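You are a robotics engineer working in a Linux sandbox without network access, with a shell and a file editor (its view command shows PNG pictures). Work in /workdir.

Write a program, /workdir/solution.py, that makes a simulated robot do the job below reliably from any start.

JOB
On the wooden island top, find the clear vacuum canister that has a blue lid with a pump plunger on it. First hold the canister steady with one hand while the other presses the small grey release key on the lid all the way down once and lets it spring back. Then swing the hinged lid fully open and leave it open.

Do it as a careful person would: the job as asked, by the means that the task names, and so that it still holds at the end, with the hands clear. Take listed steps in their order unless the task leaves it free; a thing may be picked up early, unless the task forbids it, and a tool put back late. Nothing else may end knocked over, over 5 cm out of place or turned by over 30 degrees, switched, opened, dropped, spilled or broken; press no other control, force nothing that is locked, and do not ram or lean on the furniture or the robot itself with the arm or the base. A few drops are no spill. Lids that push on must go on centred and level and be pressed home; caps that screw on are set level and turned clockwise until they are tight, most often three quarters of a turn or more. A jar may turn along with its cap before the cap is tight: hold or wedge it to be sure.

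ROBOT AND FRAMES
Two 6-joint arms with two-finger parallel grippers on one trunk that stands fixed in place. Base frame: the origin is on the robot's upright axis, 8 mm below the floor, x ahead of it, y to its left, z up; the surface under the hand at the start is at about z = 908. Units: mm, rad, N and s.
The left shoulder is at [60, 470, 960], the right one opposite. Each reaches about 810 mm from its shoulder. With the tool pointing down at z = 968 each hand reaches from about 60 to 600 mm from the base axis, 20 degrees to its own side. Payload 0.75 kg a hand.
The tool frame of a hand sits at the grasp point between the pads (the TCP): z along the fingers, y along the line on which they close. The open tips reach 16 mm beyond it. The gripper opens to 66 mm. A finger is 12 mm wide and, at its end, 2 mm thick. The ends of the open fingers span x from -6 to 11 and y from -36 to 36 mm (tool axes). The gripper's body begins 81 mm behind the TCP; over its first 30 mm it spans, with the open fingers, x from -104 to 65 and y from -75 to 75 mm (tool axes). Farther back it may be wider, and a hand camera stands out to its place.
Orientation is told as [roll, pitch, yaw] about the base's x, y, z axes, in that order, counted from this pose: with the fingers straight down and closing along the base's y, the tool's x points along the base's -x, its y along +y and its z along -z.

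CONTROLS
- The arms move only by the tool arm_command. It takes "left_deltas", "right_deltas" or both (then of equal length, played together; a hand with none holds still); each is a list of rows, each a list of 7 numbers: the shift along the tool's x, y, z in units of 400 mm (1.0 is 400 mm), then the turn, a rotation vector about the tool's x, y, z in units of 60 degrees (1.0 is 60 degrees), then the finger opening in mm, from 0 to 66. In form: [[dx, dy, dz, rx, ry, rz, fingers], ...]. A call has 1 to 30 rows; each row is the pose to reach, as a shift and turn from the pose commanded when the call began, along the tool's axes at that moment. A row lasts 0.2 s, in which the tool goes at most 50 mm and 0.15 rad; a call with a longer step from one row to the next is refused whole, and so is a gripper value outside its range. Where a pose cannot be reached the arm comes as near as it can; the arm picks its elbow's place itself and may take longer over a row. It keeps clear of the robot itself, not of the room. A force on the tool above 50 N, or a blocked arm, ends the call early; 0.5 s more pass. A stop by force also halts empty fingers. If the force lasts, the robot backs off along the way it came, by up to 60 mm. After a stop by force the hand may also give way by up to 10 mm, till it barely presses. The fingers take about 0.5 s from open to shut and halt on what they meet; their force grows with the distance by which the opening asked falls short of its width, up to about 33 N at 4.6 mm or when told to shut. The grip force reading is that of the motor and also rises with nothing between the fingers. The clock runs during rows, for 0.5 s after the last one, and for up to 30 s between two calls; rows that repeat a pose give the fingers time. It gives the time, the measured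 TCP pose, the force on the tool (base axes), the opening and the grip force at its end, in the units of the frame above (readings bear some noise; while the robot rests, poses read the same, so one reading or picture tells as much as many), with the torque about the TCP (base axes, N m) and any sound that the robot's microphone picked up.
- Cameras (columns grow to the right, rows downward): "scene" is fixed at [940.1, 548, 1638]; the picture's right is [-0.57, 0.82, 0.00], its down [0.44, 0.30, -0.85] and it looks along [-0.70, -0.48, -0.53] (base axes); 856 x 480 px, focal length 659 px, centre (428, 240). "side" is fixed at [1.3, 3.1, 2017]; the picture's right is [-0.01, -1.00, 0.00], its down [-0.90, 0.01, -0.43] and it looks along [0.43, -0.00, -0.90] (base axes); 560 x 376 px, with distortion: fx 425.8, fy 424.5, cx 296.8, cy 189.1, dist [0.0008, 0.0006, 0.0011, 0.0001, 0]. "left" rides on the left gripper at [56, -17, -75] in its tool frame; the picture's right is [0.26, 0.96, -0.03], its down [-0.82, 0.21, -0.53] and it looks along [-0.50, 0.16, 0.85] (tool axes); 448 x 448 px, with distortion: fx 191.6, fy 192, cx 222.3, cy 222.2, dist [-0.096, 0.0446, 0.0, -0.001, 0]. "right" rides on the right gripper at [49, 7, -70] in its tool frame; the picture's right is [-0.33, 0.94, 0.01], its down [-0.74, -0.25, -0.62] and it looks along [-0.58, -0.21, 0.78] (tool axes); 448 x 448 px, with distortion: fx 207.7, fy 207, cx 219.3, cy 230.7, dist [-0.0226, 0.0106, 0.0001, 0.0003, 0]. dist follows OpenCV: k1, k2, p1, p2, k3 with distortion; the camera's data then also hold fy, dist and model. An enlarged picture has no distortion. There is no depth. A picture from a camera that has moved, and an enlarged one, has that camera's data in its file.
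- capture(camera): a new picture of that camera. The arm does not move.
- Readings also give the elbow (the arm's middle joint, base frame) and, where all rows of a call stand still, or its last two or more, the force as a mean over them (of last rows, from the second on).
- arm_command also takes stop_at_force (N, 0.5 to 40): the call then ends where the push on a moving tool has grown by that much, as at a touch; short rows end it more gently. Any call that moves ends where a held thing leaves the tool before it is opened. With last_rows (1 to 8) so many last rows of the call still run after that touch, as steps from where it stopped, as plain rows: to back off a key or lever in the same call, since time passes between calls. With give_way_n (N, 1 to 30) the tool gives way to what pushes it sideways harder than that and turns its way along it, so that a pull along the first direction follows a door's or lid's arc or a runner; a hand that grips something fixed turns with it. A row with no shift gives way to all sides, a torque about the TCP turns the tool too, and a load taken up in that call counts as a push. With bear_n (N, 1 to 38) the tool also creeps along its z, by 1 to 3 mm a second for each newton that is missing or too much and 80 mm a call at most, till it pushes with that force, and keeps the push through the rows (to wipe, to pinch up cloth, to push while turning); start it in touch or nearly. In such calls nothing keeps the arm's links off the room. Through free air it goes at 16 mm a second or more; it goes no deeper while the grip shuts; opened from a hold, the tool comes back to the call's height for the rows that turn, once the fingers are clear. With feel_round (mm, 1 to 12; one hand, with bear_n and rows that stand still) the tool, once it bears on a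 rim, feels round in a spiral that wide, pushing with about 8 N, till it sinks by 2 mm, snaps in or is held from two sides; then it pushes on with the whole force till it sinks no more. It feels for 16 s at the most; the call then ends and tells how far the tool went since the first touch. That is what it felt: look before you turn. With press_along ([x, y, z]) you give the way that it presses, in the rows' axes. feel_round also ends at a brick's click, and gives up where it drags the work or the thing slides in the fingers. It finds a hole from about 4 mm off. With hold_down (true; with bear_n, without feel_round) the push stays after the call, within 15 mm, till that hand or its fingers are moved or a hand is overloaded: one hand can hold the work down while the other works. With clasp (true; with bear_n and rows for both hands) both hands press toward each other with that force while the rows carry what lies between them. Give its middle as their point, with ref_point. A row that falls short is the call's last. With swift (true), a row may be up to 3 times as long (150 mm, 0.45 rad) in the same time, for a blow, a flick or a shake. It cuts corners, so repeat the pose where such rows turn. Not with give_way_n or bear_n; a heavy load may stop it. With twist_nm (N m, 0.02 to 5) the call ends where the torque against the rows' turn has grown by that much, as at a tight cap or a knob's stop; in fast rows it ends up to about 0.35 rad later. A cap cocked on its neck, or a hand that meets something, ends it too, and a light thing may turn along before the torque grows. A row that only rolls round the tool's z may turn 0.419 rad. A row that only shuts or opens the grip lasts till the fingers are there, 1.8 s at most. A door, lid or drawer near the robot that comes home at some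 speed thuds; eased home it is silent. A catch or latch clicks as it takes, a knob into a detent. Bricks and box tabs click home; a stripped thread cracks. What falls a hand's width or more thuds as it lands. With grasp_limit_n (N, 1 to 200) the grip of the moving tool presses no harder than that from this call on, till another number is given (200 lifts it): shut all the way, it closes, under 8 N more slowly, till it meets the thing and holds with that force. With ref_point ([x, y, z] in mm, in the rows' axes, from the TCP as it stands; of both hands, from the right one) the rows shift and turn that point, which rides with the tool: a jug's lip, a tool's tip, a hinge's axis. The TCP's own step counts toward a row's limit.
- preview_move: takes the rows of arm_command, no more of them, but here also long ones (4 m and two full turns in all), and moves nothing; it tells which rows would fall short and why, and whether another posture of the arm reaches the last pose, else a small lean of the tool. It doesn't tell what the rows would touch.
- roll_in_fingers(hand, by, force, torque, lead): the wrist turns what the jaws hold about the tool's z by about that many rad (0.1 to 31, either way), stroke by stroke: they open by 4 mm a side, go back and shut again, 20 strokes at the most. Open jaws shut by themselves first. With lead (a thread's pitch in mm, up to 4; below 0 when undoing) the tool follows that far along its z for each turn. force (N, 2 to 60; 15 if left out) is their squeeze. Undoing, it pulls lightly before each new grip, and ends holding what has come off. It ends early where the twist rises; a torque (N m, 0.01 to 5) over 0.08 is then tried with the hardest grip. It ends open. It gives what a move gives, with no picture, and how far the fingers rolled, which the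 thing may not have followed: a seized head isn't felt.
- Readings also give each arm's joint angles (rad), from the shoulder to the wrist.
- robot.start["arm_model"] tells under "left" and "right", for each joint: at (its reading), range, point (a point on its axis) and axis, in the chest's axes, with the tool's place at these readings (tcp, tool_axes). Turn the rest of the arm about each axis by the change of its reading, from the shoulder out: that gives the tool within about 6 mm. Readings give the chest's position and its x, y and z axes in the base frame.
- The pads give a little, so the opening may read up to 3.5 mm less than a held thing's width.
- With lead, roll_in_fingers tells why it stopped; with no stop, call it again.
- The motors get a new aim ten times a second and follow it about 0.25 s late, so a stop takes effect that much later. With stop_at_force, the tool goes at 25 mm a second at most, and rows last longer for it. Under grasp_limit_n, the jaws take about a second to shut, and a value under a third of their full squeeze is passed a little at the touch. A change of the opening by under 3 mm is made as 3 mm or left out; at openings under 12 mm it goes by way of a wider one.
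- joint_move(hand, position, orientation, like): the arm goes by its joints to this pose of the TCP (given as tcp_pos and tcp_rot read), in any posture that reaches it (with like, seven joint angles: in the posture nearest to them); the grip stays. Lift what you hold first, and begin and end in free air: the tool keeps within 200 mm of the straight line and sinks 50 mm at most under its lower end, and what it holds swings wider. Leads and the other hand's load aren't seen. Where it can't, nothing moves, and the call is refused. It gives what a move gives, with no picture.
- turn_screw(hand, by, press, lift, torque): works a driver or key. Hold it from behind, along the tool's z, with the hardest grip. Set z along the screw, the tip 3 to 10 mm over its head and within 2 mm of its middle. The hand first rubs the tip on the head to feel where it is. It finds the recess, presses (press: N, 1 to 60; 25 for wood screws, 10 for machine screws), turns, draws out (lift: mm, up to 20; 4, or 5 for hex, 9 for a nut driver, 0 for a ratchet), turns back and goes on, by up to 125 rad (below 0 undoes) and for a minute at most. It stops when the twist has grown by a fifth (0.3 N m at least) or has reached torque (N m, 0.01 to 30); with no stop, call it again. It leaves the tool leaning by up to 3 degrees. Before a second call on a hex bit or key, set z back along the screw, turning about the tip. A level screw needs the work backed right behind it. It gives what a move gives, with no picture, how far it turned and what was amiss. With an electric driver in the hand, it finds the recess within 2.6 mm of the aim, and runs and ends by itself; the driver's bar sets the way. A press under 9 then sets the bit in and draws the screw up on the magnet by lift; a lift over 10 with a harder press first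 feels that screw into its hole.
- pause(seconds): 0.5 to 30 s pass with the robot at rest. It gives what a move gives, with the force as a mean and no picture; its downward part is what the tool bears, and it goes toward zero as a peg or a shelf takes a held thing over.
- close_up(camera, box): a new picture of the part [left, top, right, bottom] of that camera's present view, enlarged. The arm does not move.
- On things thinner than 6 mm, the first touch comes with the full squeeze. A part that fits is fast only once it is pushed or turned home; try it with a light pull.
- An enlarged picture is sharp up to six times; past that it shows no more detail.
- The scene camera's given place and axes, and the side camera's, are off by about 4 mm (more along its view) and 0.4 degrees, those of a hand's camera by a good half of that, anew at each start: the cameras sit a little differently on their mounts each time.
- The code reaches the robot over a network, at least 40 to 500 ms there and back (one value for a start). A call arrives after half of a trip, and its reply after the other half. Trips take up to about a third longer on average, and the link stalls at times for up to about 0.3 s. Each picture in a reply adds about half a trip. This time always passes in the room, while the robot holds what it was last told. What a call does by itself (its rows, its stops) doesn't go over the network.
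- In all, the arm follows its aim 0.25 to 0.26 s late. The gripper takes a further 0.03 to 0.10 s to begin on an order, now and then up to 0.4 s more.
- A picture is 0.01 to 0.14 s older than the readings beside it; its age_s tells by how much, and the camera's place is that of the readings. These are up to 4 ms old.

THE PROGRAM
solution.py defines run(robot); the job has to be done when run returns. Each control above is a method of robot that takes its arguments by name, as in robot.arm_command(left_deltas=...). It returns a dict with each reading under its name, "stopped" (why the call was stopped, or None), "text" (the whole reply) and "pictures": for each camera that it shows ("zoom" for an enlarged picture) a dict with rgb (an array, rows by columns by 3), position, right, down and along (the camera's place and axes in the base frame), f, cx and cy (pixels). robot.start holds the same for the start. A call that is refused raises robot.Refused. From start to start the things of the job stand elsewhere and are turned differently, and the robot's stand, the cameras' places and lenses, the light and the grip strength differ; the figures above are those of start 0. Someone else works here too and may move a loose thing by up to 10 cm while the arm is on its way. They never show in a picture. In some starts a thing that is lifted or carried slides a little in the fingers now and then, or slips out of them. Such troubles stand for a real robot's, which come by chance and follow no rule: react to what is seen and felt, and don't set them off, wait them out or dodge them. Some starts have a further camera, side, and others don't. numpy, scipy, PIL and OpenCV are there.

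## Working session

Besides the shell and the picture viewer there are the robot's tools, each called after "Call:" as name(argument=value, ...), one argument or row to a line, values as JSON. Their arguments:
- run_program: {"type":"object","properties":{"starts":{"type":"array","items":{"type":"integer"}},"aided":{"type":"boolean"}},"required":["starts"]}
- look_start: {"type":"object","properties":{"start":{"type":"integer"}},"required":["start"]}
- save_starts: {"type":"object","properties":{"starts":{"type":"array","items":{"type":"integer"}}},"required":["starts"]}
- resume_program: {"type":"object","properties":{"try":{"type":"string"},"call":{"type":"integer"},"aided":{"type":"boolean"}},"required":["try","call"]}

Start 0 reads:
clock: 0.0
left_tcp_pos: [300.5, 470.6, 1157.3]
left_tcp_rot: [-0.002, 0.007, -0.001]
left_ft_force: [0.2, -0.8, 0.6]
left_wrist_torque: [0.02, 0.06, -0.03]
left_opening: 65.9
left_gripper_force: 0.1
left_joint angles: [-0.003, -0.337, 0.0, 1.588, 0.002, 1.897, -0.005]
left_elbow: [17.0, 469.9, 1263.0]
right_tcp_pos: [300.2, -470.5, 1157.8]
right_tcp_rot: [-0.002, 0.007, -0.002]
right_ft_force: [-1.1, -0.2, -1.3]
right_wrist_torque: [0.0, -0.04, 0.04]
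right_opening: 65.9
right_gripper_force: 0.0
right_joint angles: [-0.002, -0.337, 0.0, 1.588, -0.002, 1.899, 0.0]
right_elbow: [17.1, -470.0, 1262.8]
chest position: [0.1, -0.2, 960.0]
chest axes: [[1.0, 0.0, 0.0], [0.0, 1.0, 0.0], [0.0, 0.0, 1.0]]
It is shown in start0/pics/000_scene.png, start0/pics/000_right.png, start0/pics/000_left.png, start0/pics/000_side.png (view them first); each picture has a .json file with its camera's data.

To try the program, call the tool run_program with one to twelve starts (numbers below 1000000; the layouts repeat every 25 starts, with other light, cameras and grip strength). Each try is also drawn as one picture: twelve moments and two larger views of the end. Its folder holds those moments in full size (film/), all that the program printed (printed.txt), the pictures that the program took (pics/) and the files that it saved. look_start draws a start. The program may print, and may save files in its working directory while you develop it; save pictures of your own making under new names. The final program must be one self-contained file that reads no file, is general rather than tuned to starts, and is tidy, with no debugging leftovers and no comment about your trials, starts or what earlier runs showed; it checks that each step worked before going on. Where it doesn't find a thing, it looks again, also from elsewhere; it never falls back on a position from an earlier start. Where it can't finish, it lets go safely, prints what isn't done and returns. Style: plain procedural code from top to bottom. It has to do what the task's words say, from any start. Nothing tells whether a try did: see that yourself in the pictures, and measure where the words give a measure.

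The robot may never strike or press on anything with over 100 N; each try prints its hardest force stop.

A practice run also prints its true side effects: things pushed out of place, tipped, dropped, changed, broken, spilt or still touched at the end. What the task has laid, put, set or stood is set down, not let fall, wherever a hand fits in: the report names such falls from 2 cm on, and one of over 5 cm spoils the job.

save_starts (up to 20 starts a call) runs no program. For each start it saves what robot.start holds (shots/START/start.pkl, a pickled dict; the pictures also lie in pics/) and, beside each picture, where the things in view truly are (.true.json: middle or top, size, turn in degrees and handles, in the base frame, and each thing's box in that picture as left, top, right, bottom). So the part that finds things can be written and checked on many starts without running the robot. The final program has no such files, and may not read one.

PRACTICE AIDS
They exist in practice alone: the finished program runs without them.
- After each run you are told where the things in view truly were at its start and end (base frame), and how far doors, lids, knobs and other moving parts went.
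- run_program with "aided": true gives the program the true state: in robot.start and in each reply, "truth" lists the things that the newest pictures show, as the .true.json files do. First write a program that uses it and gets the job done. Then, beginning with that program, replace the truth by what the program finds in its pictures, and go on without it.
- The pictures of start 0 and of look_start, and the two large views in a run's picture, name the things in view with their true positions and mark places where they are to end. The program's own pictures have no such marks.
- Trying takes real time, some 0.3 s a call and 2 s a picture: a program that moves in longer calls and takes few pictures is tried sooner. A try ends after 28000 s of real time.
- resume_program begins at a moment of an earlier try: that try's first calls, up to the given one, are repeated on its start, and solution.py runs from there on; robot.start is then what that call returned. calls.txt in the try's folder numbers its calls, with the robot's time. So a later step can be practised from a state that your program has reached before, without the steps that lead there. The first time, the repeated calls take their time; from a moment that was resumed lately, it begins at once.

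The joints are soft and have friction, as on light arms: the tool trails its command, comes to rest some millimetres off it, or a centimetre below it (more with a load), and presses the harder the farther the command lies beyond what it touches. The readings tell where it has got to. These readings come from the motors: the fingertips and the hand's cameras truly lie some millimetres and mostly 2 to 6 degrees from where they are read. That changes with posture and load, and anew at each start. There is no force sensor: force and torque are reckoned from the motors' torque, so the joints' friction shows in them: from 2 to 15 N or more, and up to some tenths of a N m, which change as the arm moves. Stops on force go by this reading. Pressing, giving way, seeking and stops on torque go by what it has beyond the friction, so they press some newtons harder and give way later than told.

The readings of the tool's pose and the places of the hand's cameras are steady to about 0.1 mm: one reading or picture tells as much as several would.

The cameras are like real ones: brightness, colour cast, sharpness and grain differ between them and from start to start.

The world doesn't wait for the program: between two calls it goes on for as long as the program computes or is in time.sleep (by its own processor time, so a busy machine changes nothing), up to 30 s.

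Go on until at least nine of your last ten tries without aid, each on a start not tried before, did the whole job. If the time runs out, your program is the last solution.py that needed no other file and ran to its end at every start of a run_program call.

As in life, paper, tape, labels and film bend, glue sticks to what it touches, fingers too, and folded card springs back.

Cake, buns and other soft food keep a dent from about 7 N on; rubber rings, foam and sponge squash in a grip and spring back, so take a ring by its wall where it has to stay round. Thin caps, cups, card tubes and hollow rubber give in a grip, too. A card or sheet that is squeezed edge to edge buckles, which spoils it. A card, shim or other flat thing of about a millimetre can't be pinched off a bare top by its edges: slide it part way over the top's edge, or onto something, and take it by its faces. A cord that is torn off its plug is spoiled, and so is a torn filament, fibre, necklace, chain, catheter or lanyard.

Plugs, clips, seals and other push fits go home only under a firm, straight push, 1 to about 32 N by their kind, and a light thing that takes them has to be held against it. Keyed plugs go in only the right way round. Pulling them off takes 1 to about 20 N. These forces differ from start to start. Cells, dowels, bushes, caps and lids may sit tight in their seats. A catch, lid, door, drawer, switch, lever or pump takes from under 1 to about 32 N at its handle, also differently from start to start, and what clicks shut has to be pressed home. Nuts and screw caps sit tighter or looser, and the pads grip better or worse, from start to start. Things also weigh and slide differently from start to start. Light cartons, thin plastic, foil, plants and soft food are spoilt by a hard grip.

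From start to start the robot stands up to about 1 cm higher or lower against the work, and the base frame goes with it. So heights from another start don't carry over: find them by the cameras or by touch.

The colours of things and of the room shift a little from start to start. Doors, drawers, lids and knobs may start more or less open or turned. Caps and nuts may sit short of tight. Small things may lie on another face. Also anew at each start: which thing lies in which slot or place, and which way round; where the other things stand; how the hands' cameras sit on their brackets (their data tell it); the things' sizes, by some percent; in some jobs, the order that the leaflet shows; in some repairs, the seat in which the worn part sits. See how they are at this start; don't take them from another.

```bash
cd /workdir; ls -laR . | head -50; cat start0/pics/*.json; nproc; python3 -c "import cv2, scipy, numpy; print(cv2.__version__, scipy.__version__, numpy.__version__)"
```

```text
.:
total 16
drwxr-xr-x  4 agent agent 4096 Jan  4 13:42 .
drwxr-xr-x 22 root  root  4096 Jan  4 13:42 ..
drwxr-xr-x  2 agent agent 4096 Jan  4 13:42 pics
drwxr-xr-x  3 agent agent 4096 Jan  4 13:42 start0

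./pics:
total 8
drwxr-xr-x 2 agent agent 4096 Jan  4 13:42 .
drwxr-xr-x 4 agent agent 4096 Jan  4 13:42 ..

./start0:
total 12
drwxr-xr-x 3 agent agent 4096 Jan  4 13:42 .
drwxr-xr-x 4 agent agent 4096 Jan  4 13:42 ..
drwxr-xr-x 2 agent agent 4096 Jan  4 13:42 pics

./start0/pics:
total 1620
drwxr-xr-x 2 agent agent   4096 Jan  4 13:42 .
drwxr-xr-x 3 agent agent   4096 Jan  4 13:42 ..
-rw-r--r-- 1 agent agent    270 Jan  1  1970 000_left.json
-rw-r--r-- 1 agent agent 285992 Jan  1  1970 000_left.png
-rw-r--r-- 1 agent agent    275 Jan  1  1970 000_right.json
-rw-r--r-- 1 agent agent 289037 Jan  1  1970 000_right.png
-rw-r--r-- 1 agent agent    195 Jan  1  1970 000_scene.json
-rw-r--r-- 1 agent agent 731676 Jan  1  1970 000_scene.png
-rw-r--r-- 1 agent agent    267 Jan  1  1970 000_side.json
-rw-r--r-- 1 agent agent 323461 Jan  1  1970 000_side.png
{"position": [244.3, 452.7, 1232.3], "right": [-0.2628, 0.9645, 0.0281], "down": [0.8271, 0.2102, 0.5214], "along": [0.4969, 0.1603, -0.8529], "f": 191.6, "cx": 222.3, "cy": 222.2, "fy": 192.0, "dist": [-0.096, 0.0446, 0.0, -0.001, 0], "model": "radial", "age_s": 0.022}{"position": [251.8, -463.8, 1227.9], "right": [0.3291, 0.9442, -0.015], "down": [0.7481, -0.251, 0.6144], "along": [0.5763, -0.2134, -0.7889], "f": 207.7, "cx": 219.3, "cy": 230.7, "fy": 207.0, "dist": [-0.0226, 0.0106, 0.0001, 0.0003, 0], "model": "radial", "age_s": 0.047}{"position": [940.1, 548.0, 1638.0], "right": [-0.5657, 0.8246, 0.0], "down": [0.4362, 0.2992, -0.8486], "along": [-0.6998, -0.4801, -0.529], "f": 659.4, "cx": 428.0, "cy": 240.0, "age_s": 0.026}{"position": [1.3, 3.1, 2017.0], "right": [-0.011, -0.9999, 0.0], "down": [-0.9046, 0.01, -0.4262], "along": [0.4261, -0.0047, -0.9046], "f": 425.8, "cx": 296.8, "cy": 189.1, "fy": 424.5, "dist": [0.0008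, 0.0006, 0.0011, 0.0001, 0], "model": "radial", "age_s": 0.025}2
4.12.0 1.16.1 2.3.5
```

View /workdir/start0/pics/000_scene.png

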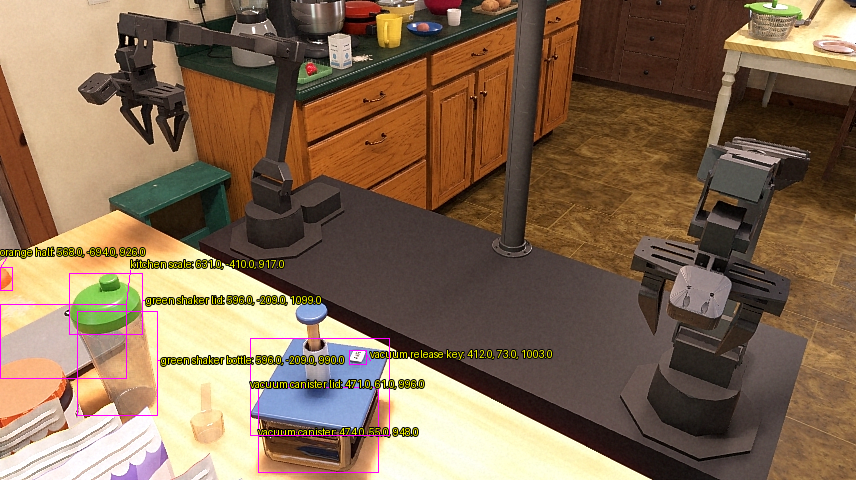

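View /workdir/start0/pics/000_side.png

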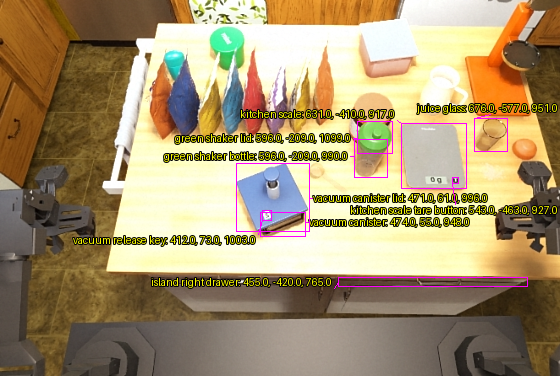

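View /workdir/start0/pics/000_left.png

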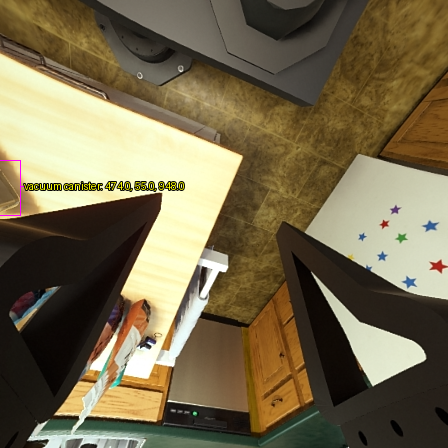

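View /workdir/start0/pics/000_right.png

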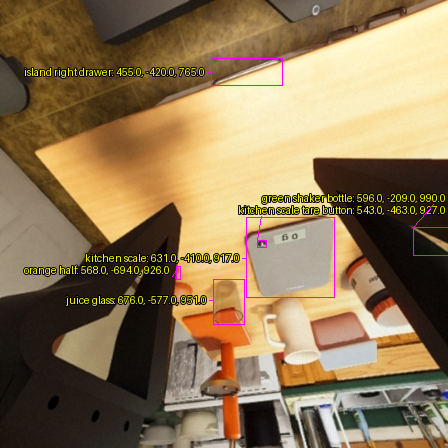

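Call:
save_starts(
  starts=[0,1,2,3,4,5,6,7,8,9,10,11,12,13,14,15,16,17,18,19],
)

```text
shots/0: start.pkl, pics/000_scene.true.json, pics/000_right.true.json, pics/000_left.true.json, pics/000_side.true.json
shots/1: start.pkl, pics/000_scene.true.json, pics/000_right.true.json, pics/000_left.true.json, pics/000_side.true.json
shots/2: start.pkl, pics/000_scene.true.json, pics/000_right.true.json, pics/000_left.true.json, pics/000_side.true.json
shots/3: start.pkl, pics/000_scene.true.json, pics/000_right.true.json, pics/000_left.true.json, pics/000_side.true.json
shots/4: start.pkl, pics/000_scene.true.json, pics/000_right.true.json, pics/000_left.true.json, pics/000_side.true.json
shots/5: start.pkl, pics/000_scene.true.json, pics/000_right.true.json, pics/000_left.true.json, pics/000_side.true.json
shots/6: start.pkl, pics/000_scene.true.json, pics/000_right.true.json, pics/000_left.true.json, pics/000_side.true.json
shots/7: start.pkl, pics/000_scene.true.json, pics/000_right.true.json, pics/000_left.true.json, pics/000_side.true.json
shots/8: start.pkl, pics/000_scene.true.json, pics/000_right.true.json, pics/000_left.true.json, pics/000_side.true.json
shots/9: start.pkl, pics/000_scene.true.json, pics/000_right.true.json, pics/000_left.true.json, pics/000_side.true.json
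shots/10: start.pkl, pics/000_scene.true.json, pics/000_right.true.json, pics/000_left.true.json, pics/000_side.true.json
shots/11: start.pkl, pics/000_scene.true.json, pics/000_right.true.json, pics/000_left.true.json, pics/000_side.true.json
shots/12: start.pkl, pics/000_scene.true.json, pics/000_right.true.json, pics/000_left.true.json, pics/000_side.true.json
shots/13: start.pkl, pics/000_scene.true.json, pics/000_right.true.json, pics/000_left.true.json, pics/000_side.true.json
shots/14: start.pkl, pics/000_scene.true.json, pics/000_right.true.json, pics/000_left.true.json, pics/000_side.true.json
shots/15: start.pkl, pics/000_scene.true.json, pics/000_right.true.json, pics/000_left.true.json, pics/000_side.true.json
shots/16: start.pkl, pics/000_scene.true.json, pics/000_right.true.json, pics/000_left.true.json, pics/000_side.true.json
shots/17: start.pkl, pics/000_scene.true.json, pics/000_right.true.json, pics/000_left.true.json, pics/000_side.true.json
shots/18: start.pkl, pics/000_scene.true.json, pics/000_right.true.json, pics/000_left.true.json, pics/000_side.true.json
shots/19: start.pkl, pics/000_scene.true.json, pics/000_right.true.json, pics/000_left.true.json, pics/000_side.true.json
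```

Call:
save_starts(
  starts=[20,21,22,23,24,25,26,27,28,29,30,31,32,33,34,35,36,37,38,39],
)

```text
shots/20: start.pkl, pics/000_scene.true.json, pics/000_right.true.json, pics/000_left.true.json, pics/000_side.true.json
shots/21: start.pkl, pics/000_scene.true.json, pics/000_right.true.json, pics/000_left.true.json, pics/000_side.true.json
shots/22: start.pkl, pics/000_scene.true.json, pics/000_right.true.json, pics/000_left.true.json, pics/000_side.true.json
shots/23: start.pkl, pics/000_scene.true.json, pics/000_right.true.json, pics/000_left.true.json, pics/000_side.true.json
shots/24: start.pkl, pics/000_scene.true.json, pics/000_right.true.json, pics/000_left.true.json, pics/000_side.true.json
shots/25: start.pkl, pics/000_scene.true.json, pics/000_right.true.json, pics/000_left.true.json, pics/000_side.true.json
shots/26: start.pkl, pics/000_scene.true.json, pics/000_right.true.json, pics/000_left.true.json, pics/000_side.true.json
shots/27: start.pkl, pics/000_scene.true.json, pics/000_right.true.json, pics/000_left.true.json, pics/000_side.true.json
shots/28: start.pkl, pics/000_scene.true.json, pics/000_right.true.json, pics/000_left.true.json, pics/000_side.true.json
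shots/29: start.pkl, pics/000_scene.true.json, pics/000_right.true.json, pics/000_left.true.json, pics/000_side.true.json
shots/30: start.pkl, pics/000_scene.true.json, pics/000_right.true.json, pics/000_left.true.json, pics/000_side.true.json
shots/31: start.pkl, pics/000_scene.true.json, pics/000_right.true.json, pics/000_left.true.json, pics/000_side.true.json
shots/32: start.pkl, pics/000_scene.true.json, pics/000_right.true.json, pics/000_left.true.json, pics/000_side.true.json
shots/33: start.pkl, pics/000_scene.true.json, pics/000_right.true.json, pics/000_left.true.json, pics/000_side.true.json
shots/34: start.pkl, pics/000_scene.true.json, pics/000_right.true.json, pics/000_left.true.json, pics/000_side.true.json
shots/35: start.pkl, pics/000_scene.true.json, pics/000_right.true.json, pics/000_left.true.json, pics/000_side.true.json
shots/36: start.pkl, pics/000_scene.true.json, pics/000_right.true.json, pics/000_left.true.json, pics/000_side.true.json
shots/37: start.pkl, pics/000_scene.true.json, pics/000_right.true.json, pics/000_left.true.json, pics/000_side.true.json
shots/38: start.pkl, pics/000_scene.true.json, pics/000_right.true.json, pics/000_left.true.json, pics/000_side.true.json
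shots/39: start.pkl, pics/000_scene.true.json, pics/000_right.true.json, pics/000_left.true.json, pics/000_side.true.json
```

```bash
cd /workdir; ls shots shots/0 shots/0/pics; cat shots/0/pics/000_scene.true.json; echo; cat shots/0/pics/000_side.true.json; python3 -c "
import pickle
s=pickle.load(open('shots/0/start.pkl','rb'))
for k,v in s.items():
    if k=='pictures':
        for c,p in v.items(): print(c,{a:(b if a!='rgb' else b.shape) for a,b in p.items()})
    else: print(k,v)
"
```

```text
shots:
0
1
10
11
12
13
14
15
16
17
18
19
2
20
21
22
23
24
25
26
27
28
29
3
30
31
32
33
34
35
36
37
38
39
4
5
6
7
8
9

shots/0:
pics
start.pkl

shots/0/pics:
000_left.json
000_left.png
000_left.true.json
000_right.json
000_right.png
000_right.true.json
000_scene.json
000_scene.png
000_scene.true.json
000_side.json
000_side.png
000_side.true.json
{"time_s": 0.0, "things": [{"name": "vacuum canister", "centre": [474.0, 55.0, 948.0], "size": [150.0, 130.0, 80.0], "yaw": -157.0, "tilt": 0, "foot_top_z": [908.0, 988.0], "box": [258, 387, 378, 472]}, {"name": "vacuum release key", "centre": [412.0, 73.0, 1003.0], "handles": [[412.0, 73.0, 1005.0]], "moves": "slides", "axis": [0.0, 0.0, -1.0], "now": -0.0, "shut_open": [0.0, 3.0], "box": [349, 350, 366, 364]}, {"name": "vacuum canister lid", "centre": [471.0, 61.0, 996.0], "handles": [[444.0, 124.0, 994.0]], "moves": "turns", "axis": [0.92, 0.39, 0.0], "pivot": [500.0, -6.0, 994.0], "now": -0.0, "shut_open": [0.0, 100.0], "box": [250, 338, 389, 435]}, {"name": "kitchen scale tare button", "centre": [543.0, -463.0, 927.0], "handles": [[543.0, -463.0, 928.0]], "moves": "slides", "axis": [0.0, 0.0, -1.0], "now": -0.0, "shut_open": [0.0, 2.0]}, {"name": "green shaker lid", "centre": [596.0, -209.0, 1099.0], "size": [88.0, 88.0, 52.0], "yaw":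 -92.0, "tilt": 0, "foot_top_z": [1073.0, 1125.0], "box": [69, 273, 142, 334]}, {"name": "kitchen scale", "centre": [631.0, -410.0, 917.0], "size": [170.0, 220.0, 18.0], "yaw": -92.0, "tilt": 0, "foot_top_z": [908.0, 926.0], "box": [0, 304, 126, 378]}, {"name": "orange half", "centre": [568.0, -694.0, 926.0], "size": [70.0, 70.0, 36.0], "yaw": -92.0, "tilt": 0, "foot_top_z": [908.0, 944.0], "box": [0, 267, 12, 290]}, {"name": "island right drawer", "centre": [455.0, -420.0, 765.0], "handles": [[274.0, -415.0, 793.0]], "moves": "slides", "axis": [-1.0, 0.03, 0.0], "now": 0.0, "shut_open": [0.0, 300.0]}, {"name": "green shaker bottle", "centre": [596.0, -209.0, 990.0], "size": [84.0, 80.0, 165.0], "yaw": -92.0, "tilt": 0, "foot_top_z": [908.0, 1073.0], "box": [77, 311, 157, 415]}, {"name": "juice glass", "centre": [676.0, -577.0, 951.0], "size": [68.0, 68.0, 85.0], "yaw": -92.0, "tilt": 0, "foot_top_z": [908.0, 993.0]}]}
{"time_s": 0.0, "things": [{"name": "vacuum canister", "centre": [474.0, 55.0, 948.0], "size": [150.0, 130.0, 80.0], "yaw": -157.0, "tilt": 0, "foot_top_z": [908.0, 988.0], "box": [260, 212, 305, 236]}, {"name": "vacuum release key", "centre": [412.0, 73.0, 1003.0], "handles": [[412.0, 73.0, 1005.0]], "moves": "slides", "axis": [0.0, 0.0, -1.0], "now": -0.0, "shut_open": [0.0, 3.0], "box": [262, 210, 271, 220]}, {"name": "vacuum canister lid", "centre": [471.0, 61.0, 996.0], "handles": [[444.0, 124.0, 994.0]], "moves": "turns", "axis": [0.92, 0.39, 0.0], "pivot": [500.0, -6.0, 994.0], "now": -0.0, "shut_open": [0.0, 100.0], "box": [236, 163, 309, 231]}, {"name": "kitchen scale tare button", "centre": [543.0, -463.0, 927.0], "handles": [[543.0, -463.0, 928.0]], "moves": "slides", "axis": [0.0, 0.0, -1.0], "now": -0.0, "shut_open": [0.0, 2.0], "box": [452, 177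, 458, 183]}, {"name": "green shaker lid", "centre": [596.0, -209.0, 1099.0], "size": [88.0, 88.0, 52.0], "yaw": -92.0, "tilt": 0, "foot_top_z": [1073.0, 1125.0], "box": [357, 121, 392, 153]}, {"name": "kitchen scale", "centre": [631.0, -410.0, 917.0], "size": [170.0, 220.0, 18.0], "yaw": -92.0, "tilt": 0, "foot_top_z": [908.0, 926.0], "box": [401, 123, 466, 188]}, {"name": "orange half", "centre": [568.0, -694.0, 926.0], "size": [70.0, 70.0, 36.0], "yaw": -92.0, "tilt": 0, "foot_top_z": [908.0, 944.0]}, {"name": "island right drawer", "centre": [455.0, -420.0, 765.0], "handles": [[274.0, -415.0, 793.0]], "moves": "slides", "axis": [-1.0, 0.03, 0.0], "now": 0.0, "shut_open": [0.0, 300.0], "box": [338, 277, 527, 286]}, {"name": "green shaker bottle", "centre": [596.0, -209.0, 990.0], "size": [84.0, 80.0, 165.0], "yaw": -92.0, "tilt": 0, "foot_top_z": [908.0, 1073.0], "box": [354, 139, 387, 177]}, {"name": "juice glass", "centre": [676.0, -577.0, 951.0], "size": [68.0, 68.0, 85.0], "yaw": -92.0, "tilt": 0, "foot_top_z": [908.0, 993.0], "box": [474, 118, 507, 151]}]}stopped None
text clock: 0.0
left_tcp_pos: [300.5, 470.6, 1157.3]
left_tcp_rot: [-0.002, 0.007, -0.001]
left_ft_force: [0.2, -0.8, 0.6]
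left_wrist_torque: [0.02, 0.06, -0.03]
left_opening: 65.9
left_gripper_force: 0.1
left_joint angles: [-0.003, -0.337, 0.0, 1.588, 0.002, 1.897, -0.005]
left_elbow: [17.0, 469.9, 1263.0]
right_tcp_pos: [300.2, -470.5, 1157.8]
right_tcp_rot: [-0.002, 0.007, -0.002]
right_ft_force: [-1.1, -0.2, -1.3]
right_wrist_torque: [0.0, -0.04, 0.04]
right_opening: 65.9
right_gripper_force: 0.0
right_joint angles: [-0.002, -0.337, 0.0, 1.588, -0.002, 1.899, 0.0]
right_elbow: [17.1, -470.0, 1262.8]
chest position: [0.1, -0.2, 960.0]
chest axes: [[1.0, 0.0, 0.0], [0.0, 1.0, 0.0], [0.0, 0.0, 1.0]]
clock 0.0
left_tcp_pos [300.5, 470.6, 1157.3]
left_tcp_rot [-0.002, 0.007, -0.001]
left_ft_force [0.2, -0.8, 0.6]
left_wrist_torque [0.02, 0.06, -0.03]
left_opening 65.9
left_gripper_force 0.1
left_joint angles [-0.003, -0.337, 0.0, 1.588, 0.002, 1.897, -0.005]
left_elbow [17.0, 469.9, 1263.0]
right_tcp_pos [300.2, -470.5, 1157.8]
right_tcp_rot [-0.002, 0.007, -0.002]
right_ft_force [-1.1, -0.2, -1.3]
right_wrist_torque [0.0, -0.04, 0.04]
right_opening 65.9
right_gripper_force 0.0
right_joint angles [-0.002, -0.337, 0.0, 1.588, -0.002, 1.899, 0.0]
right_elbow [17.1, -470.0, 1262.8]
chest position [0.1, -0.2, 960.0]
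chest axes [[1.0, 0.0, 0.0], [0.0, 1.0, 0.0], [0.0, 0.0, 1.0]]
scene {'position': array([ 940.1,  548. , 1638. ]), 'right': array([-0.5657,  0.8246,  0.    ]), 'down': array([ 0.4362,  0.2992, -0.8486]), 'along': array([-0.6998, -0.4801, -0.529 ]), 'f': 659.4, 'cx': 428.0, 'cy': 240.0, 'age_s': 0.026, 'rgb': (480, 856, 3)}
right {'position': array([ 251.8, -463.8, 1227.9]), 'right': array([ 0.3291,  0.9442, -0.015 ]), 'down': array([ 0.7481, -0.251 ,  0.6144]), 'along': array([ 0.5763, -0.2134, -0.7889]), 'f': 207.7, 'cx': 219.3, 'cy': 230.7, 'fy': 207.0, 'dist': array([-0.0226,  0.0106,  0.0001,  0.0003,  0.    ]), 'model': 'radial', 'age_s': 0.047, 'rgb': (448, 448, 3)}
left {'position': array([ 244.3,  452.7, 1232.3]), 'right': array([-0.2628,  0.9645,  0.0281]), 'down': array([0.8271, 0.2102, 0.5214]), 'along': array([ 0.4969,  0.1603, -0.8529]), 'f': 191.6, 'cx': 222.3, 'cy': 222.2, 'fy': 192.0, 'dist': array([-0.096 ,  0.0446,  0.    , -0.001 ,  0.    ]), 'model': 'radial', 'age_s': 0.022, 'rgb': (448, 448, 3)}
side {'position': array([1.300e+00, 3.100e+00, 2.017e+03]), 'right': array([-0.011 , -0.9999,  0.    ]), 'down': array([-0.9046,  0.01  , -0.4262]), 'along': array([ 0.4261, -0.0047, -0.9046]), 'f': 425.8, 'cx': 296.8, 'cy': 189.1, 'fy': 424.5, 'dist': array([0.0008, 0.0006, 0.0011, 0.0001, 0.    ]), 'model': 'radial', 'age_s': 0.025, 'rgb': (376, 560, 3)}
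arm_model {'left': {'at': [-0.00332, -0.33667, 0.0, 1.58808, 0.00209, 1.8977, -0.00489], 'range': [[-3.05433, 3.05433], [-1.81514, 1.22173], [0.0, 0.0], [0.03491, 3.10669], [-3.05433, 3.05433], [-1.8326, 2.19911], [-3.05433, 3.05433]], 'point': [[60.0, 470.0, -48.0], [60.0, 470.0, 0.0], [60.0, 470.0, 0.0], [17.1, 469.9, 302.8], [207.0, 470.5, 365.6], [301.9, 470.8, 397.0], [301.1, 470.6, 292.3]], 'axis': [[0.0, 0.0, -1.0], [-0.0034, 1.0, 0.0], [0.0, 0.0, 0.0], [-0.0034, 1.0, 0.0], [-0.9494, -0.0032, -0.314], [-0.0027, 1.0, -0.002], [0.0075, 0.002, 1.0]], 'slides': [False, False, False, False, False, False, False], 'tcp': [300.5, 470.4, 197.3], 'tool_axes': [[-1.0, 0.0015, 0.0067], [0.0015, 1.0, -0.002], [-0.0067, -0.002, -1.0]]}, 'right': {'at': [-0.00105, -0.33772, 0.0, 1.58738, -0.00157, 1.89874, -0.00017], 'range': [[-3.05433, 3.05433], [-1.81514, 1.22173], [0.0, 0.0], [0.03491, 3.10669], [-3.05433, 3.05433], [-1.8326, 2.19911], [-3.05433, 3.05433]], 'point': [[60.0, -470.0, -48.1], [60.0, -470.0, 0.0], [60.0, -470.0, 0.0], [16.8, -470.0, 302.8], [206.6, -470.2, 365.9], [301.5, -470.3, 397.5], [300.7, -470.4, 292.7]], 'axis': [[0.0, 0.0, 1.0], [0.0011, 1.0, 0.0], [0.0, 0.0, 0.0], [0.0011, 1.0, 0.0], [0.9489, -0.0011, 0.3156], [0.0016, 1.0, -0.0016], [-0.0069, -0.0015, -1.0]], 'slides': [False, False, False, False, False, False, False], 'tcp': [300.2, -470.6, 197.7], 'tool_axes': [[-1.0, 0.0022, 0.0061], [0.0022, 1.0, -0.0016], [-0.0061, -0.0015, -1.0]]}}
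```

```bash
cd /workdir; cat > truth_tab.py <<'E'
import json,pickle,glob,numpy as np
for i in range(40):
    T={}
    for f in glob.glob(f'shots/{i}/pics/*.true.json'):
        for t in json.load(open(f))['things']: T[t['name']]=t
    s=pickle.load(open(f'shots/{i}/start.pkl','rb'))
    c=T['vacuum canister'];k=T['vacuum release key'];l=T['vacuum canister lid']
    C=np.array(c['centre']);a=np.radians(c['yaw']);R=np.array([[np.cos(a),-np.sin(a),0],[np.sin(a),np.cos(a),0],[0,0,1]])
    C[2]=c['foot_top_z'][0]
    loc=lambda p:np.round(R.T@(np.array(p)-C)).astype(int)
    print(i,c['centre'],c['size'],c['yaw'],c['foot_top_z'],'key',loc(k['handles'][0]),'h',loc(l['handles'][0]),'piv',loc(l['pivot']),l['now'],l['shut_open'],k['shut_open'],list(s['pictures']),s['pictures']['scene']['position'])
    print('      ',[(n,t['centre'][:2]) for n,t in T.items() if 'vacuum' not in n and np.linalg.norm(np.array(t['centre'][:2])-C[:2])<400])
E
python3 truth_tab.py
python3 - <<'E'
from PIL import Image
import pickle
for cam,sz,n in (('side',(560,376),3),('scene',(856,480),2)):
  for part in range(3):
    ids=list(range(part*9,part*9+9)) if cam=='side' else list(range(part*8,part*8+8))
    W=Image.new('RGB',(sz[0]*n,sz[1]*((len(ids)+n-1)//n)))
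    for j,i in enumerate(ids):
        s=pickle.load(open(f'/workdir/shots/{i}/start.pkl','rb'))
        if cam in s['pictures']: W.paste(Image.fromarray(s['pictures'][cam]['rgb']),(j%n*sz[0],j//n*sz[1]))
    W.save(f'/workdir/pics/m_{cam}{part}.png')
E
```

```text
0 [474.0, 55.0, 948.0] [150.0, 130.0, 80.0] -157.0 [908.0, 988.0] key [ 50 -41  97] h [  1 -75  86] piv [ 0 66 86] -0.0 [0.0, 100.0] [0.0, 3.0] ['scene', 'right', 'left', 'side'] [ 940.1  548.  1638. ]
       [('green shaker lid', [596.0, -209.0]), ('green shaker bottle', [596.0, -209.0])]
1 [442.0, -52.0, 943.0] [150.0, 130.0, 80.0] -169.0 [903.0, 983.0] key [ 50 -39  98] h [  1 -76  86] piv [ 0 66 86] -0.0 [0.0, 100.0] [0.0, 3.0] ['scene', 'right', 'left', 'side'] [1010.   246.5 1742.7]
       [('green shaker lid', [588.0, -286.0]), ('green shaker bottle', [588.0, -286.0])]
2 [516.0, 55.0, 938.0] [150.0, 130.0, 80.0] -121.0 [898.0, 978.0] key [ 50 -40  98] h [  0 -75  86] piv [ 1 67 86] -0.0 [0.0, 100.0] [0.0, 3.0] ['scene', 'right', 'left', 'side'] [ 682.2 -671.8 1748.4]
       [('green shaker lid', [621.0, -321.0]), ('green shaker bottle', [621.0, -321.0])]
3 [481.0, 16.0, 944.0] [150.0, 130.0, 80.0] -117.0 [904.0, 984.0] key [ 50 -41  97] h [  0 -75  86] piv [ 1 67 86] -0.0 [0.0, 100.0] [0.0, 3.0] ['scene', 'right', 'left', 'side'] [ 164.1  560.6 1867.4]
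       [('powder scoop', [603.0, -355.0])]
4 [500.0, 36.0, 940.0] [150.0, 130.0, 80.0] -174.0 [900.0, 980.0] key [ 50 -40  97] h [  1 -76  86] piv [ 0 66 86] -0.0 [0.0, 100.0] [0.0, 3.0] ['scene', 'right', 'left', 'side'] [  53.1 -662.4 1719.7]
       [('green shaker lid', [660.0, -326.0]), ('green shaker bottle', [660.0, -326.0])]
5 [501.0, 32.0, 933.0] [150.0, 130.0, 80.0] -32.0 [893.0, 973.0] key [ 50 -39  98] h [  1 -75  86] piv [-1 67 86] -0.0 [0.0, 100.0] [0.0, 3.0] ['scene', 'right', 'left', 'side'] [1217.2 -127.9 1595.5]
       []
6 [466.0, 83.0, 931.0] [150.0, 130.0, 80.0] -159.0 [891.0, 971.0] key [ 50 -41  98] h [  0 -76  86] piv [ 0 66 86] -0.0 [0.0, 100.0] [0.0, 3.0] ['scene', 'right', 'left', 'side'] [1050.4  433.6 1607.8]
       []
7 [470.0, -106.0, 935.0] [150.0, 130.0, 80.0] 154.0 [895.0, 975.0] key [ 50 -40  97] h [  0 -75  86] piv [ 1 67 86] -0.0 [0.0, 100.0] [0.0, 3.0] ['scene', 'right', 'left', 'side'] [ 848.6  277.1 1916.7]
       [('powder scoop', [594.0, -370.0])]
8 [474.0, -54.0, 933.0] [150.0, 130.0, 80.0] 171.0 [893.0, 973.0] key [ 50 -41  97] h [  0 -75  86] piv [ 1 67 86] -0.0 [0.0, 100.0] [0.0, 3.0] ['scene', 'right', 'left', 'side'] [ 999.7   53.  1829.8]
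       []
9 [436.0, -33.0, 939.0] [150.0, 130.0, 80.0] -29.0 [899.0, 979.0] key [ 50 -40  97] h [  0 -74  86] piv [-1 67 86] -0.0 [0.0, 100.0] [0.0, 3.0] ['scene', 'right', 'left', 'side'] [ -24.3 -592.3 1765. ]
       []
10 [515.0, 23.0, 938.0] [150.0, 130.0, 80.0] -161.0 [898.0, 978.0] key [ 51 -40  98] h [  1 -75  86] piv [ 0 67 86] -0.0 [0.0, 100.0] [0.0, 3.0] ['scene', 'right', 'left', 'side'] [ 872.6  653.7 1631.2]
       [('green shaker lid', [564.0, -323.0]), ('green shaker bottle', [564.0, -323.0])]
11 [478.0, 18.0, 945.0] [150.0, 130.0, 80.0] -55.0 [905.0, 985.0] key [ 50 -41  97] h [  0 -75  86] piv [ 0 67 86] -0.0 [0.0, 100.0] [0.0, 3.0] ['scene', 'right', 'left', 'side'] [  69.4 -662.1 1750.6]
       [('green shaker lid', [684.0, -288.0])]
12 [475.0, -59.0, 940.0] [150.0, 130.0, 80.0] 25.0 [900.0, 980.0] key [ 50 -40  98] h [ -1 -75  86] piv [ 0 67 86] -0.0 [0.0, 100.0] [0.0, 3.0] ['scene', 'right', 'left', 'side'] [ 774.3 -616.7 1761.7]
       [('powder scoop', [590.0, -391.0])]
13 [449.0, -8.0, 934.0] [150.0, 130.0, 80.0] 11.0 [894.0, 974.0] key [ 50 -40  97] h [  0 -75  86] piv [ 1 67 86] -0.0 [0.0, 100.0] [0.0, 3.0] ['scene', 'right', 'left', 'side'] [ 936.8 -535.9 1639.3]
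       []
14 [396.0, 74.0, 949.0] [150.0, 130.0, 80.0] 46.0 [909.0, 989.0] key [ 50 -40  98] h [  0 -75  86] piv [-1 67 86] -0.0 [0.0, 100.0] [0.0, 3.0] ['scene', 'right', 'left', 'side'] [ 988.1 -360.  1647.1]
       []
15 [476.0, -13.0, 943.0] [150.0, 130.0, 80.0] -25.0 [903.0, 983.0] key [ 49 -40  97] h [  0 -75  86] piv [ 0 67 86] -0.0 [0.0, 100.0] [0.0, 3.0] ['scene', 'right', 'left', 'side'] [-125.6 -607.1 1649.9]
       []
16 [453.0, 112.0, 934.0] [150.0, 130.0, 80.0] 158.0 [894.0, 974.0] key [ 50 -39  98] h [  0 -75  86] piv [-1 67 86] -0.0 [0.0, 100.0] [0.0, 3.0] ['scene', 'right', 'left', 'side'] [ 624.4 -541.2 1813. ]
       []
17 [448.0, 14.0, 943.0] [150.0, 130.0, 80.0] -5.0 [903.0, 983.0] key [ 50 -41  97] h [  0 -75  86] piv [ 0 66 86] -0.0 [0.0, 100.0] [0.0, 3.0] ['scene', 'right', 'left', 'side'] [ 583.  -698.  1724.4]
       []
18 [529.0, 207.0, 935.0] [150.0, 130.0, 80.0] 13.0 [895.0, 975.0] key [ 49 -40  98] h [ -1 -75  86] piv [ 0 68 86] -0.0 [0.0, 100.0] [0.0, 3.0] ['scene', 'right', 'left', 'side'] [1218.5  -58.4 1576.4]
       []
19 [530.0, 14.0, 933.0] [150.0, 130.0, 80.0] -138.0 [893.0, 973.0] key [ 50 -40  98] h [  0 -74  86] piv [ 0 67 86] -0.0 [0.0, 100.0] [0.0, 3.0] ['scene', 'right', 'left', 'side'] [ -22.7  652.8 1714.7]
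       [('whey protein pouch', [652.0, 387.0])]
20 [460.0, -18.0, 939.0] [150.0, 130.0, 80.0] -50.0 [899.0, 979.0] key [ 50 -40  98] h [ -1 -75  86] piv [ 0 67 86] -0.0 [0.0, 100.0] [0.0, 3.0] ['scene', 'right', 'left', 'side'] [  42.   720.5 1658.7]
       []
21 [451.0, -51.0, 947.0] [150.0, 130.0, 80.0] 21.0 [907.0, 987.0] key [ 50 -40  98] h [  0 -75  86] piv [ 0 66 86] -0.0 [0.0, 100.0] [0.0, 3.0] ['scene', 'right', 'left', 'side'] [-125.2 -532.8 1743.1]
       []
22 [500.0, -73.0, 930.0] [150.0, 130.0, 80.0] -139.0 [890.0, 970.0] key [ 50 -40  97] h [  0 -75  86] piv [ 0 67 86] -0.0 [0.0, 100.0] [0.0, 3.0] ['scene', 'right', 'left', 'side'] [ 666.3 -741.4 1635. ]
       [('green shaker lid', [671.0, -430.0]), ('green shaker bottle', [671.0, -430.0])]
23 [523.0, 35.0, 950.0] [150.0, 130.0, 80.0] -159.0 [910.0, 990.0] key [ 50 -40  97] h [  1 -75  86] piv [ 0 66 86] -0.0 [0.0, 100.0] [0.0, 3.0] ['scene', 'right', 'left', 'side'] [  97.3  727.8 1683.6]
       []
24 [485.0, -60.0, 932.0] [150.0, 130.0, 80.0] 179.0 [892.0, 972.0] key [ 51 -40  97] h [  0 -75  86] piv [ 0 67 86] -0.0 [0.0, 100.0] [0.0, 3.0] ['scene', 'right', 'left', 'side'] [-212.5 -541.5 1622.4]
       []
25 [474.0, 55.0, 948.0] [150.0, 130.0, 80.0] -157.0 [908.0, 988.0] key [ 50 -41  97] h [  1 -75  86] piv [ 0 66 86] -0.0 [0.0, 100.0] [0.0, 3.0] ['scene', 'right', 'left', 'side'] [ 500.4  754.7 1680.4]
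       [('green shaker lid', [596.0, -209.0]), ('green shaker bottle', [596.0, -209.0])]
26 [442.0, -52.0, 943.0] [150.0, 130.0, 80.0] -169.0 [903.0, 983.0] key [ 50 -39  98] h [  1 -76  86] piv [ 0 66 86] -0.0 [0.0, 100.0] [0.0, 3.0] ['scene', 'right', 'left', 'side'] [ 181.3  516.7 1908.6]
       [('green shaker lid', [588.0, -286.0]), ('green shaker bottle', [588.0, -286.0])]
27 [516.0, 55.0, 938.0] [150.0, 130.0, 80.0] -121.0 [898.0, 978.0] key [ 50 -40  98] h [  0 -75  86] piv [ 1 67 86] -0.0 [0.0, 100.0] [0.0, 3.0] ['scene', 'right', 'left', 'side'] [ 479.2  593.1 1894.6]
       [('green shaker lid', [621.0, -321.0]), ('green shaker bottle', [621.0, -321.0])]
28 [481.0, 16.0, 944.0] [150.0, 130.0, 80.0] -117.0 [904.0, 984.0] key [ 50 -41  97] h [  0 -75  86] piv [ 1 67 86] -0.0 [0.0, 100.0] [0.0, 3.0] ['scene', 'right', 'left', 'side'] [-169.7  588.2 1628.5]
       [('powder scoop', [603.0, -355.0])]
29 [500.0, 36.0, 940.0] [150.0, 130.0, 80.0] -174.0 [900.0, 980.0] key [ 50 -40  97] h [  1 -76  86] piv [ 0 66 86] -0.0 [0.0, 100.0] [0.0, 3.0] ['scene', 'right', 'left', 'side'] [1061.5  205.6 1784.4]
       [('green shaker lid', [660.0, -326.0]), ('green shaker bottle', [660.0, -326.0])]
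30 [501.0, 32.0, 933.0] [150.0, 130.0, 80.0] -32.0 [893.0, 973.0] key [ 50 -39  98] h [  1 -75  86] piv [-1 67 86] -0.0 [0.0, 100.0] [0.0, 3.0] ['scene', 'right', 'left', 'side'] [ 955.5 -327.1 1833.7]
       []
31 [466.0, 83.0, 931.0] [150.0, 130.0, 80.0] -159.0 [891.0, 971.0] key [ 50 -41  98] h [  0 -76  86] piv [ 0 66 86] -0.0 [0.0, 100.0] [0.0, 3.0] ['scene', 'right', 'left', 'side'] [ -77.7  352.7 1891.2]
       []
32 [470.0, -106.0, 935.0] [150.0, 130.0, 80.0] 154.0 [895.0, 975.0] key [ 50 -40  97] h [  0 -75  86] piv [ 1 67 86] -0.0 [0.0, 100.0] [0.0, 3.0] ['scene', 'right', 'left', 'side'] [ 601.6  573.1 1857.3]
       [('powder scoop', [594.0, -370.0])]
33 [474.0, -54.0, 933.0] [150.0, 130.0, 80.0] 171.0 [893.0, 973.0] key [ 50 -41  97] h [  0 -75  86] piv [ 1 67 86] -0.0 [0.0, 100.0] [0.0, 3.0] ['scene', 'right', 'left', 'side'] [1041.9  165.7 1768.8]
       []
34 [436.0, -33.0, 939.0] [150.0, 130.0, 80.0] -29.0 [899.0, 979.0] key [ 50 -40  97] h [  0 -74  86] piv [-1 67 86] -0.0 [0.0, 100.0] [0.0, 3.0] ['scene', 'right', 'left', 'side'] [1091.8  120.6 1679.8]
       []
35 [515.0, 23.0, 938.0] [150.0, 130.0, 80.0] -161.0 [898.0, 978.0] key [ 51 -40  98] h [  1 -75  86] piv [ 0 67 86] -0.0 [0.0, 100.0] [0.0, 3.0] ['scene', 'right', 'left', 'side'] [ 148.9 -661.6 1785.4]
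       [('green shaker lid', [564.0, -323.0]), ('green shaker bottle', [564.0, -323.0])]
36 [478.0, 18.0, 945.0] [150.0, 130.0, 80.0] -55.0 [905.0, 985.0] key [ 50 -41  97] h [  0 -75  86] piv [ 0 67 86] -0.0 [0.0, 100.0] [0.0, 3.0] ['scene', 'right', 'left', 'side'] [ 331.8 -815.6 1625.1]
       [('green shaker lid', [684.0, -288.0])]
37 [475.0, -59.0, 940.0] [150.0, 130.0, 80.0] 25.0 [900.0, 980.0] key [ 50 -40  98] h [ -1 -75  86] piv [ 0 67 86] -0.0 [0.0, 100.0] [0.0, 3.0] ['scene', 'right', 'left', 'side'] [ 150.1 -512.4 1916.5]
       [('powder scoop', [590.0, -391.0])]
38 [449.0, -8.0, 934.0] [150.0, 130.0, 80.0] 11.0 [894.0, 974.0] key [ 50 -40  97] h [  0 -75  86] piv [ 1 67 86] -0.0 [0.0, 100.0] [0.0, 3.0] ['scene', 'right', 'left', 'side'] [ 880.7  586.7 1646.8]
       []
39 [396.0, 74.0, 949.0] [150.0, 130.0, 80.0] 46.0 [909.0, 989.0] key [ 50 -40  98] h [  0 -75  86] piv [-1 67 86] -0.0 [0.0, 100.0] [0.0, 3.0] ['scene', 'right', 'left', 'side'] [ 902.6 -239.3 1811.7]
       []
```

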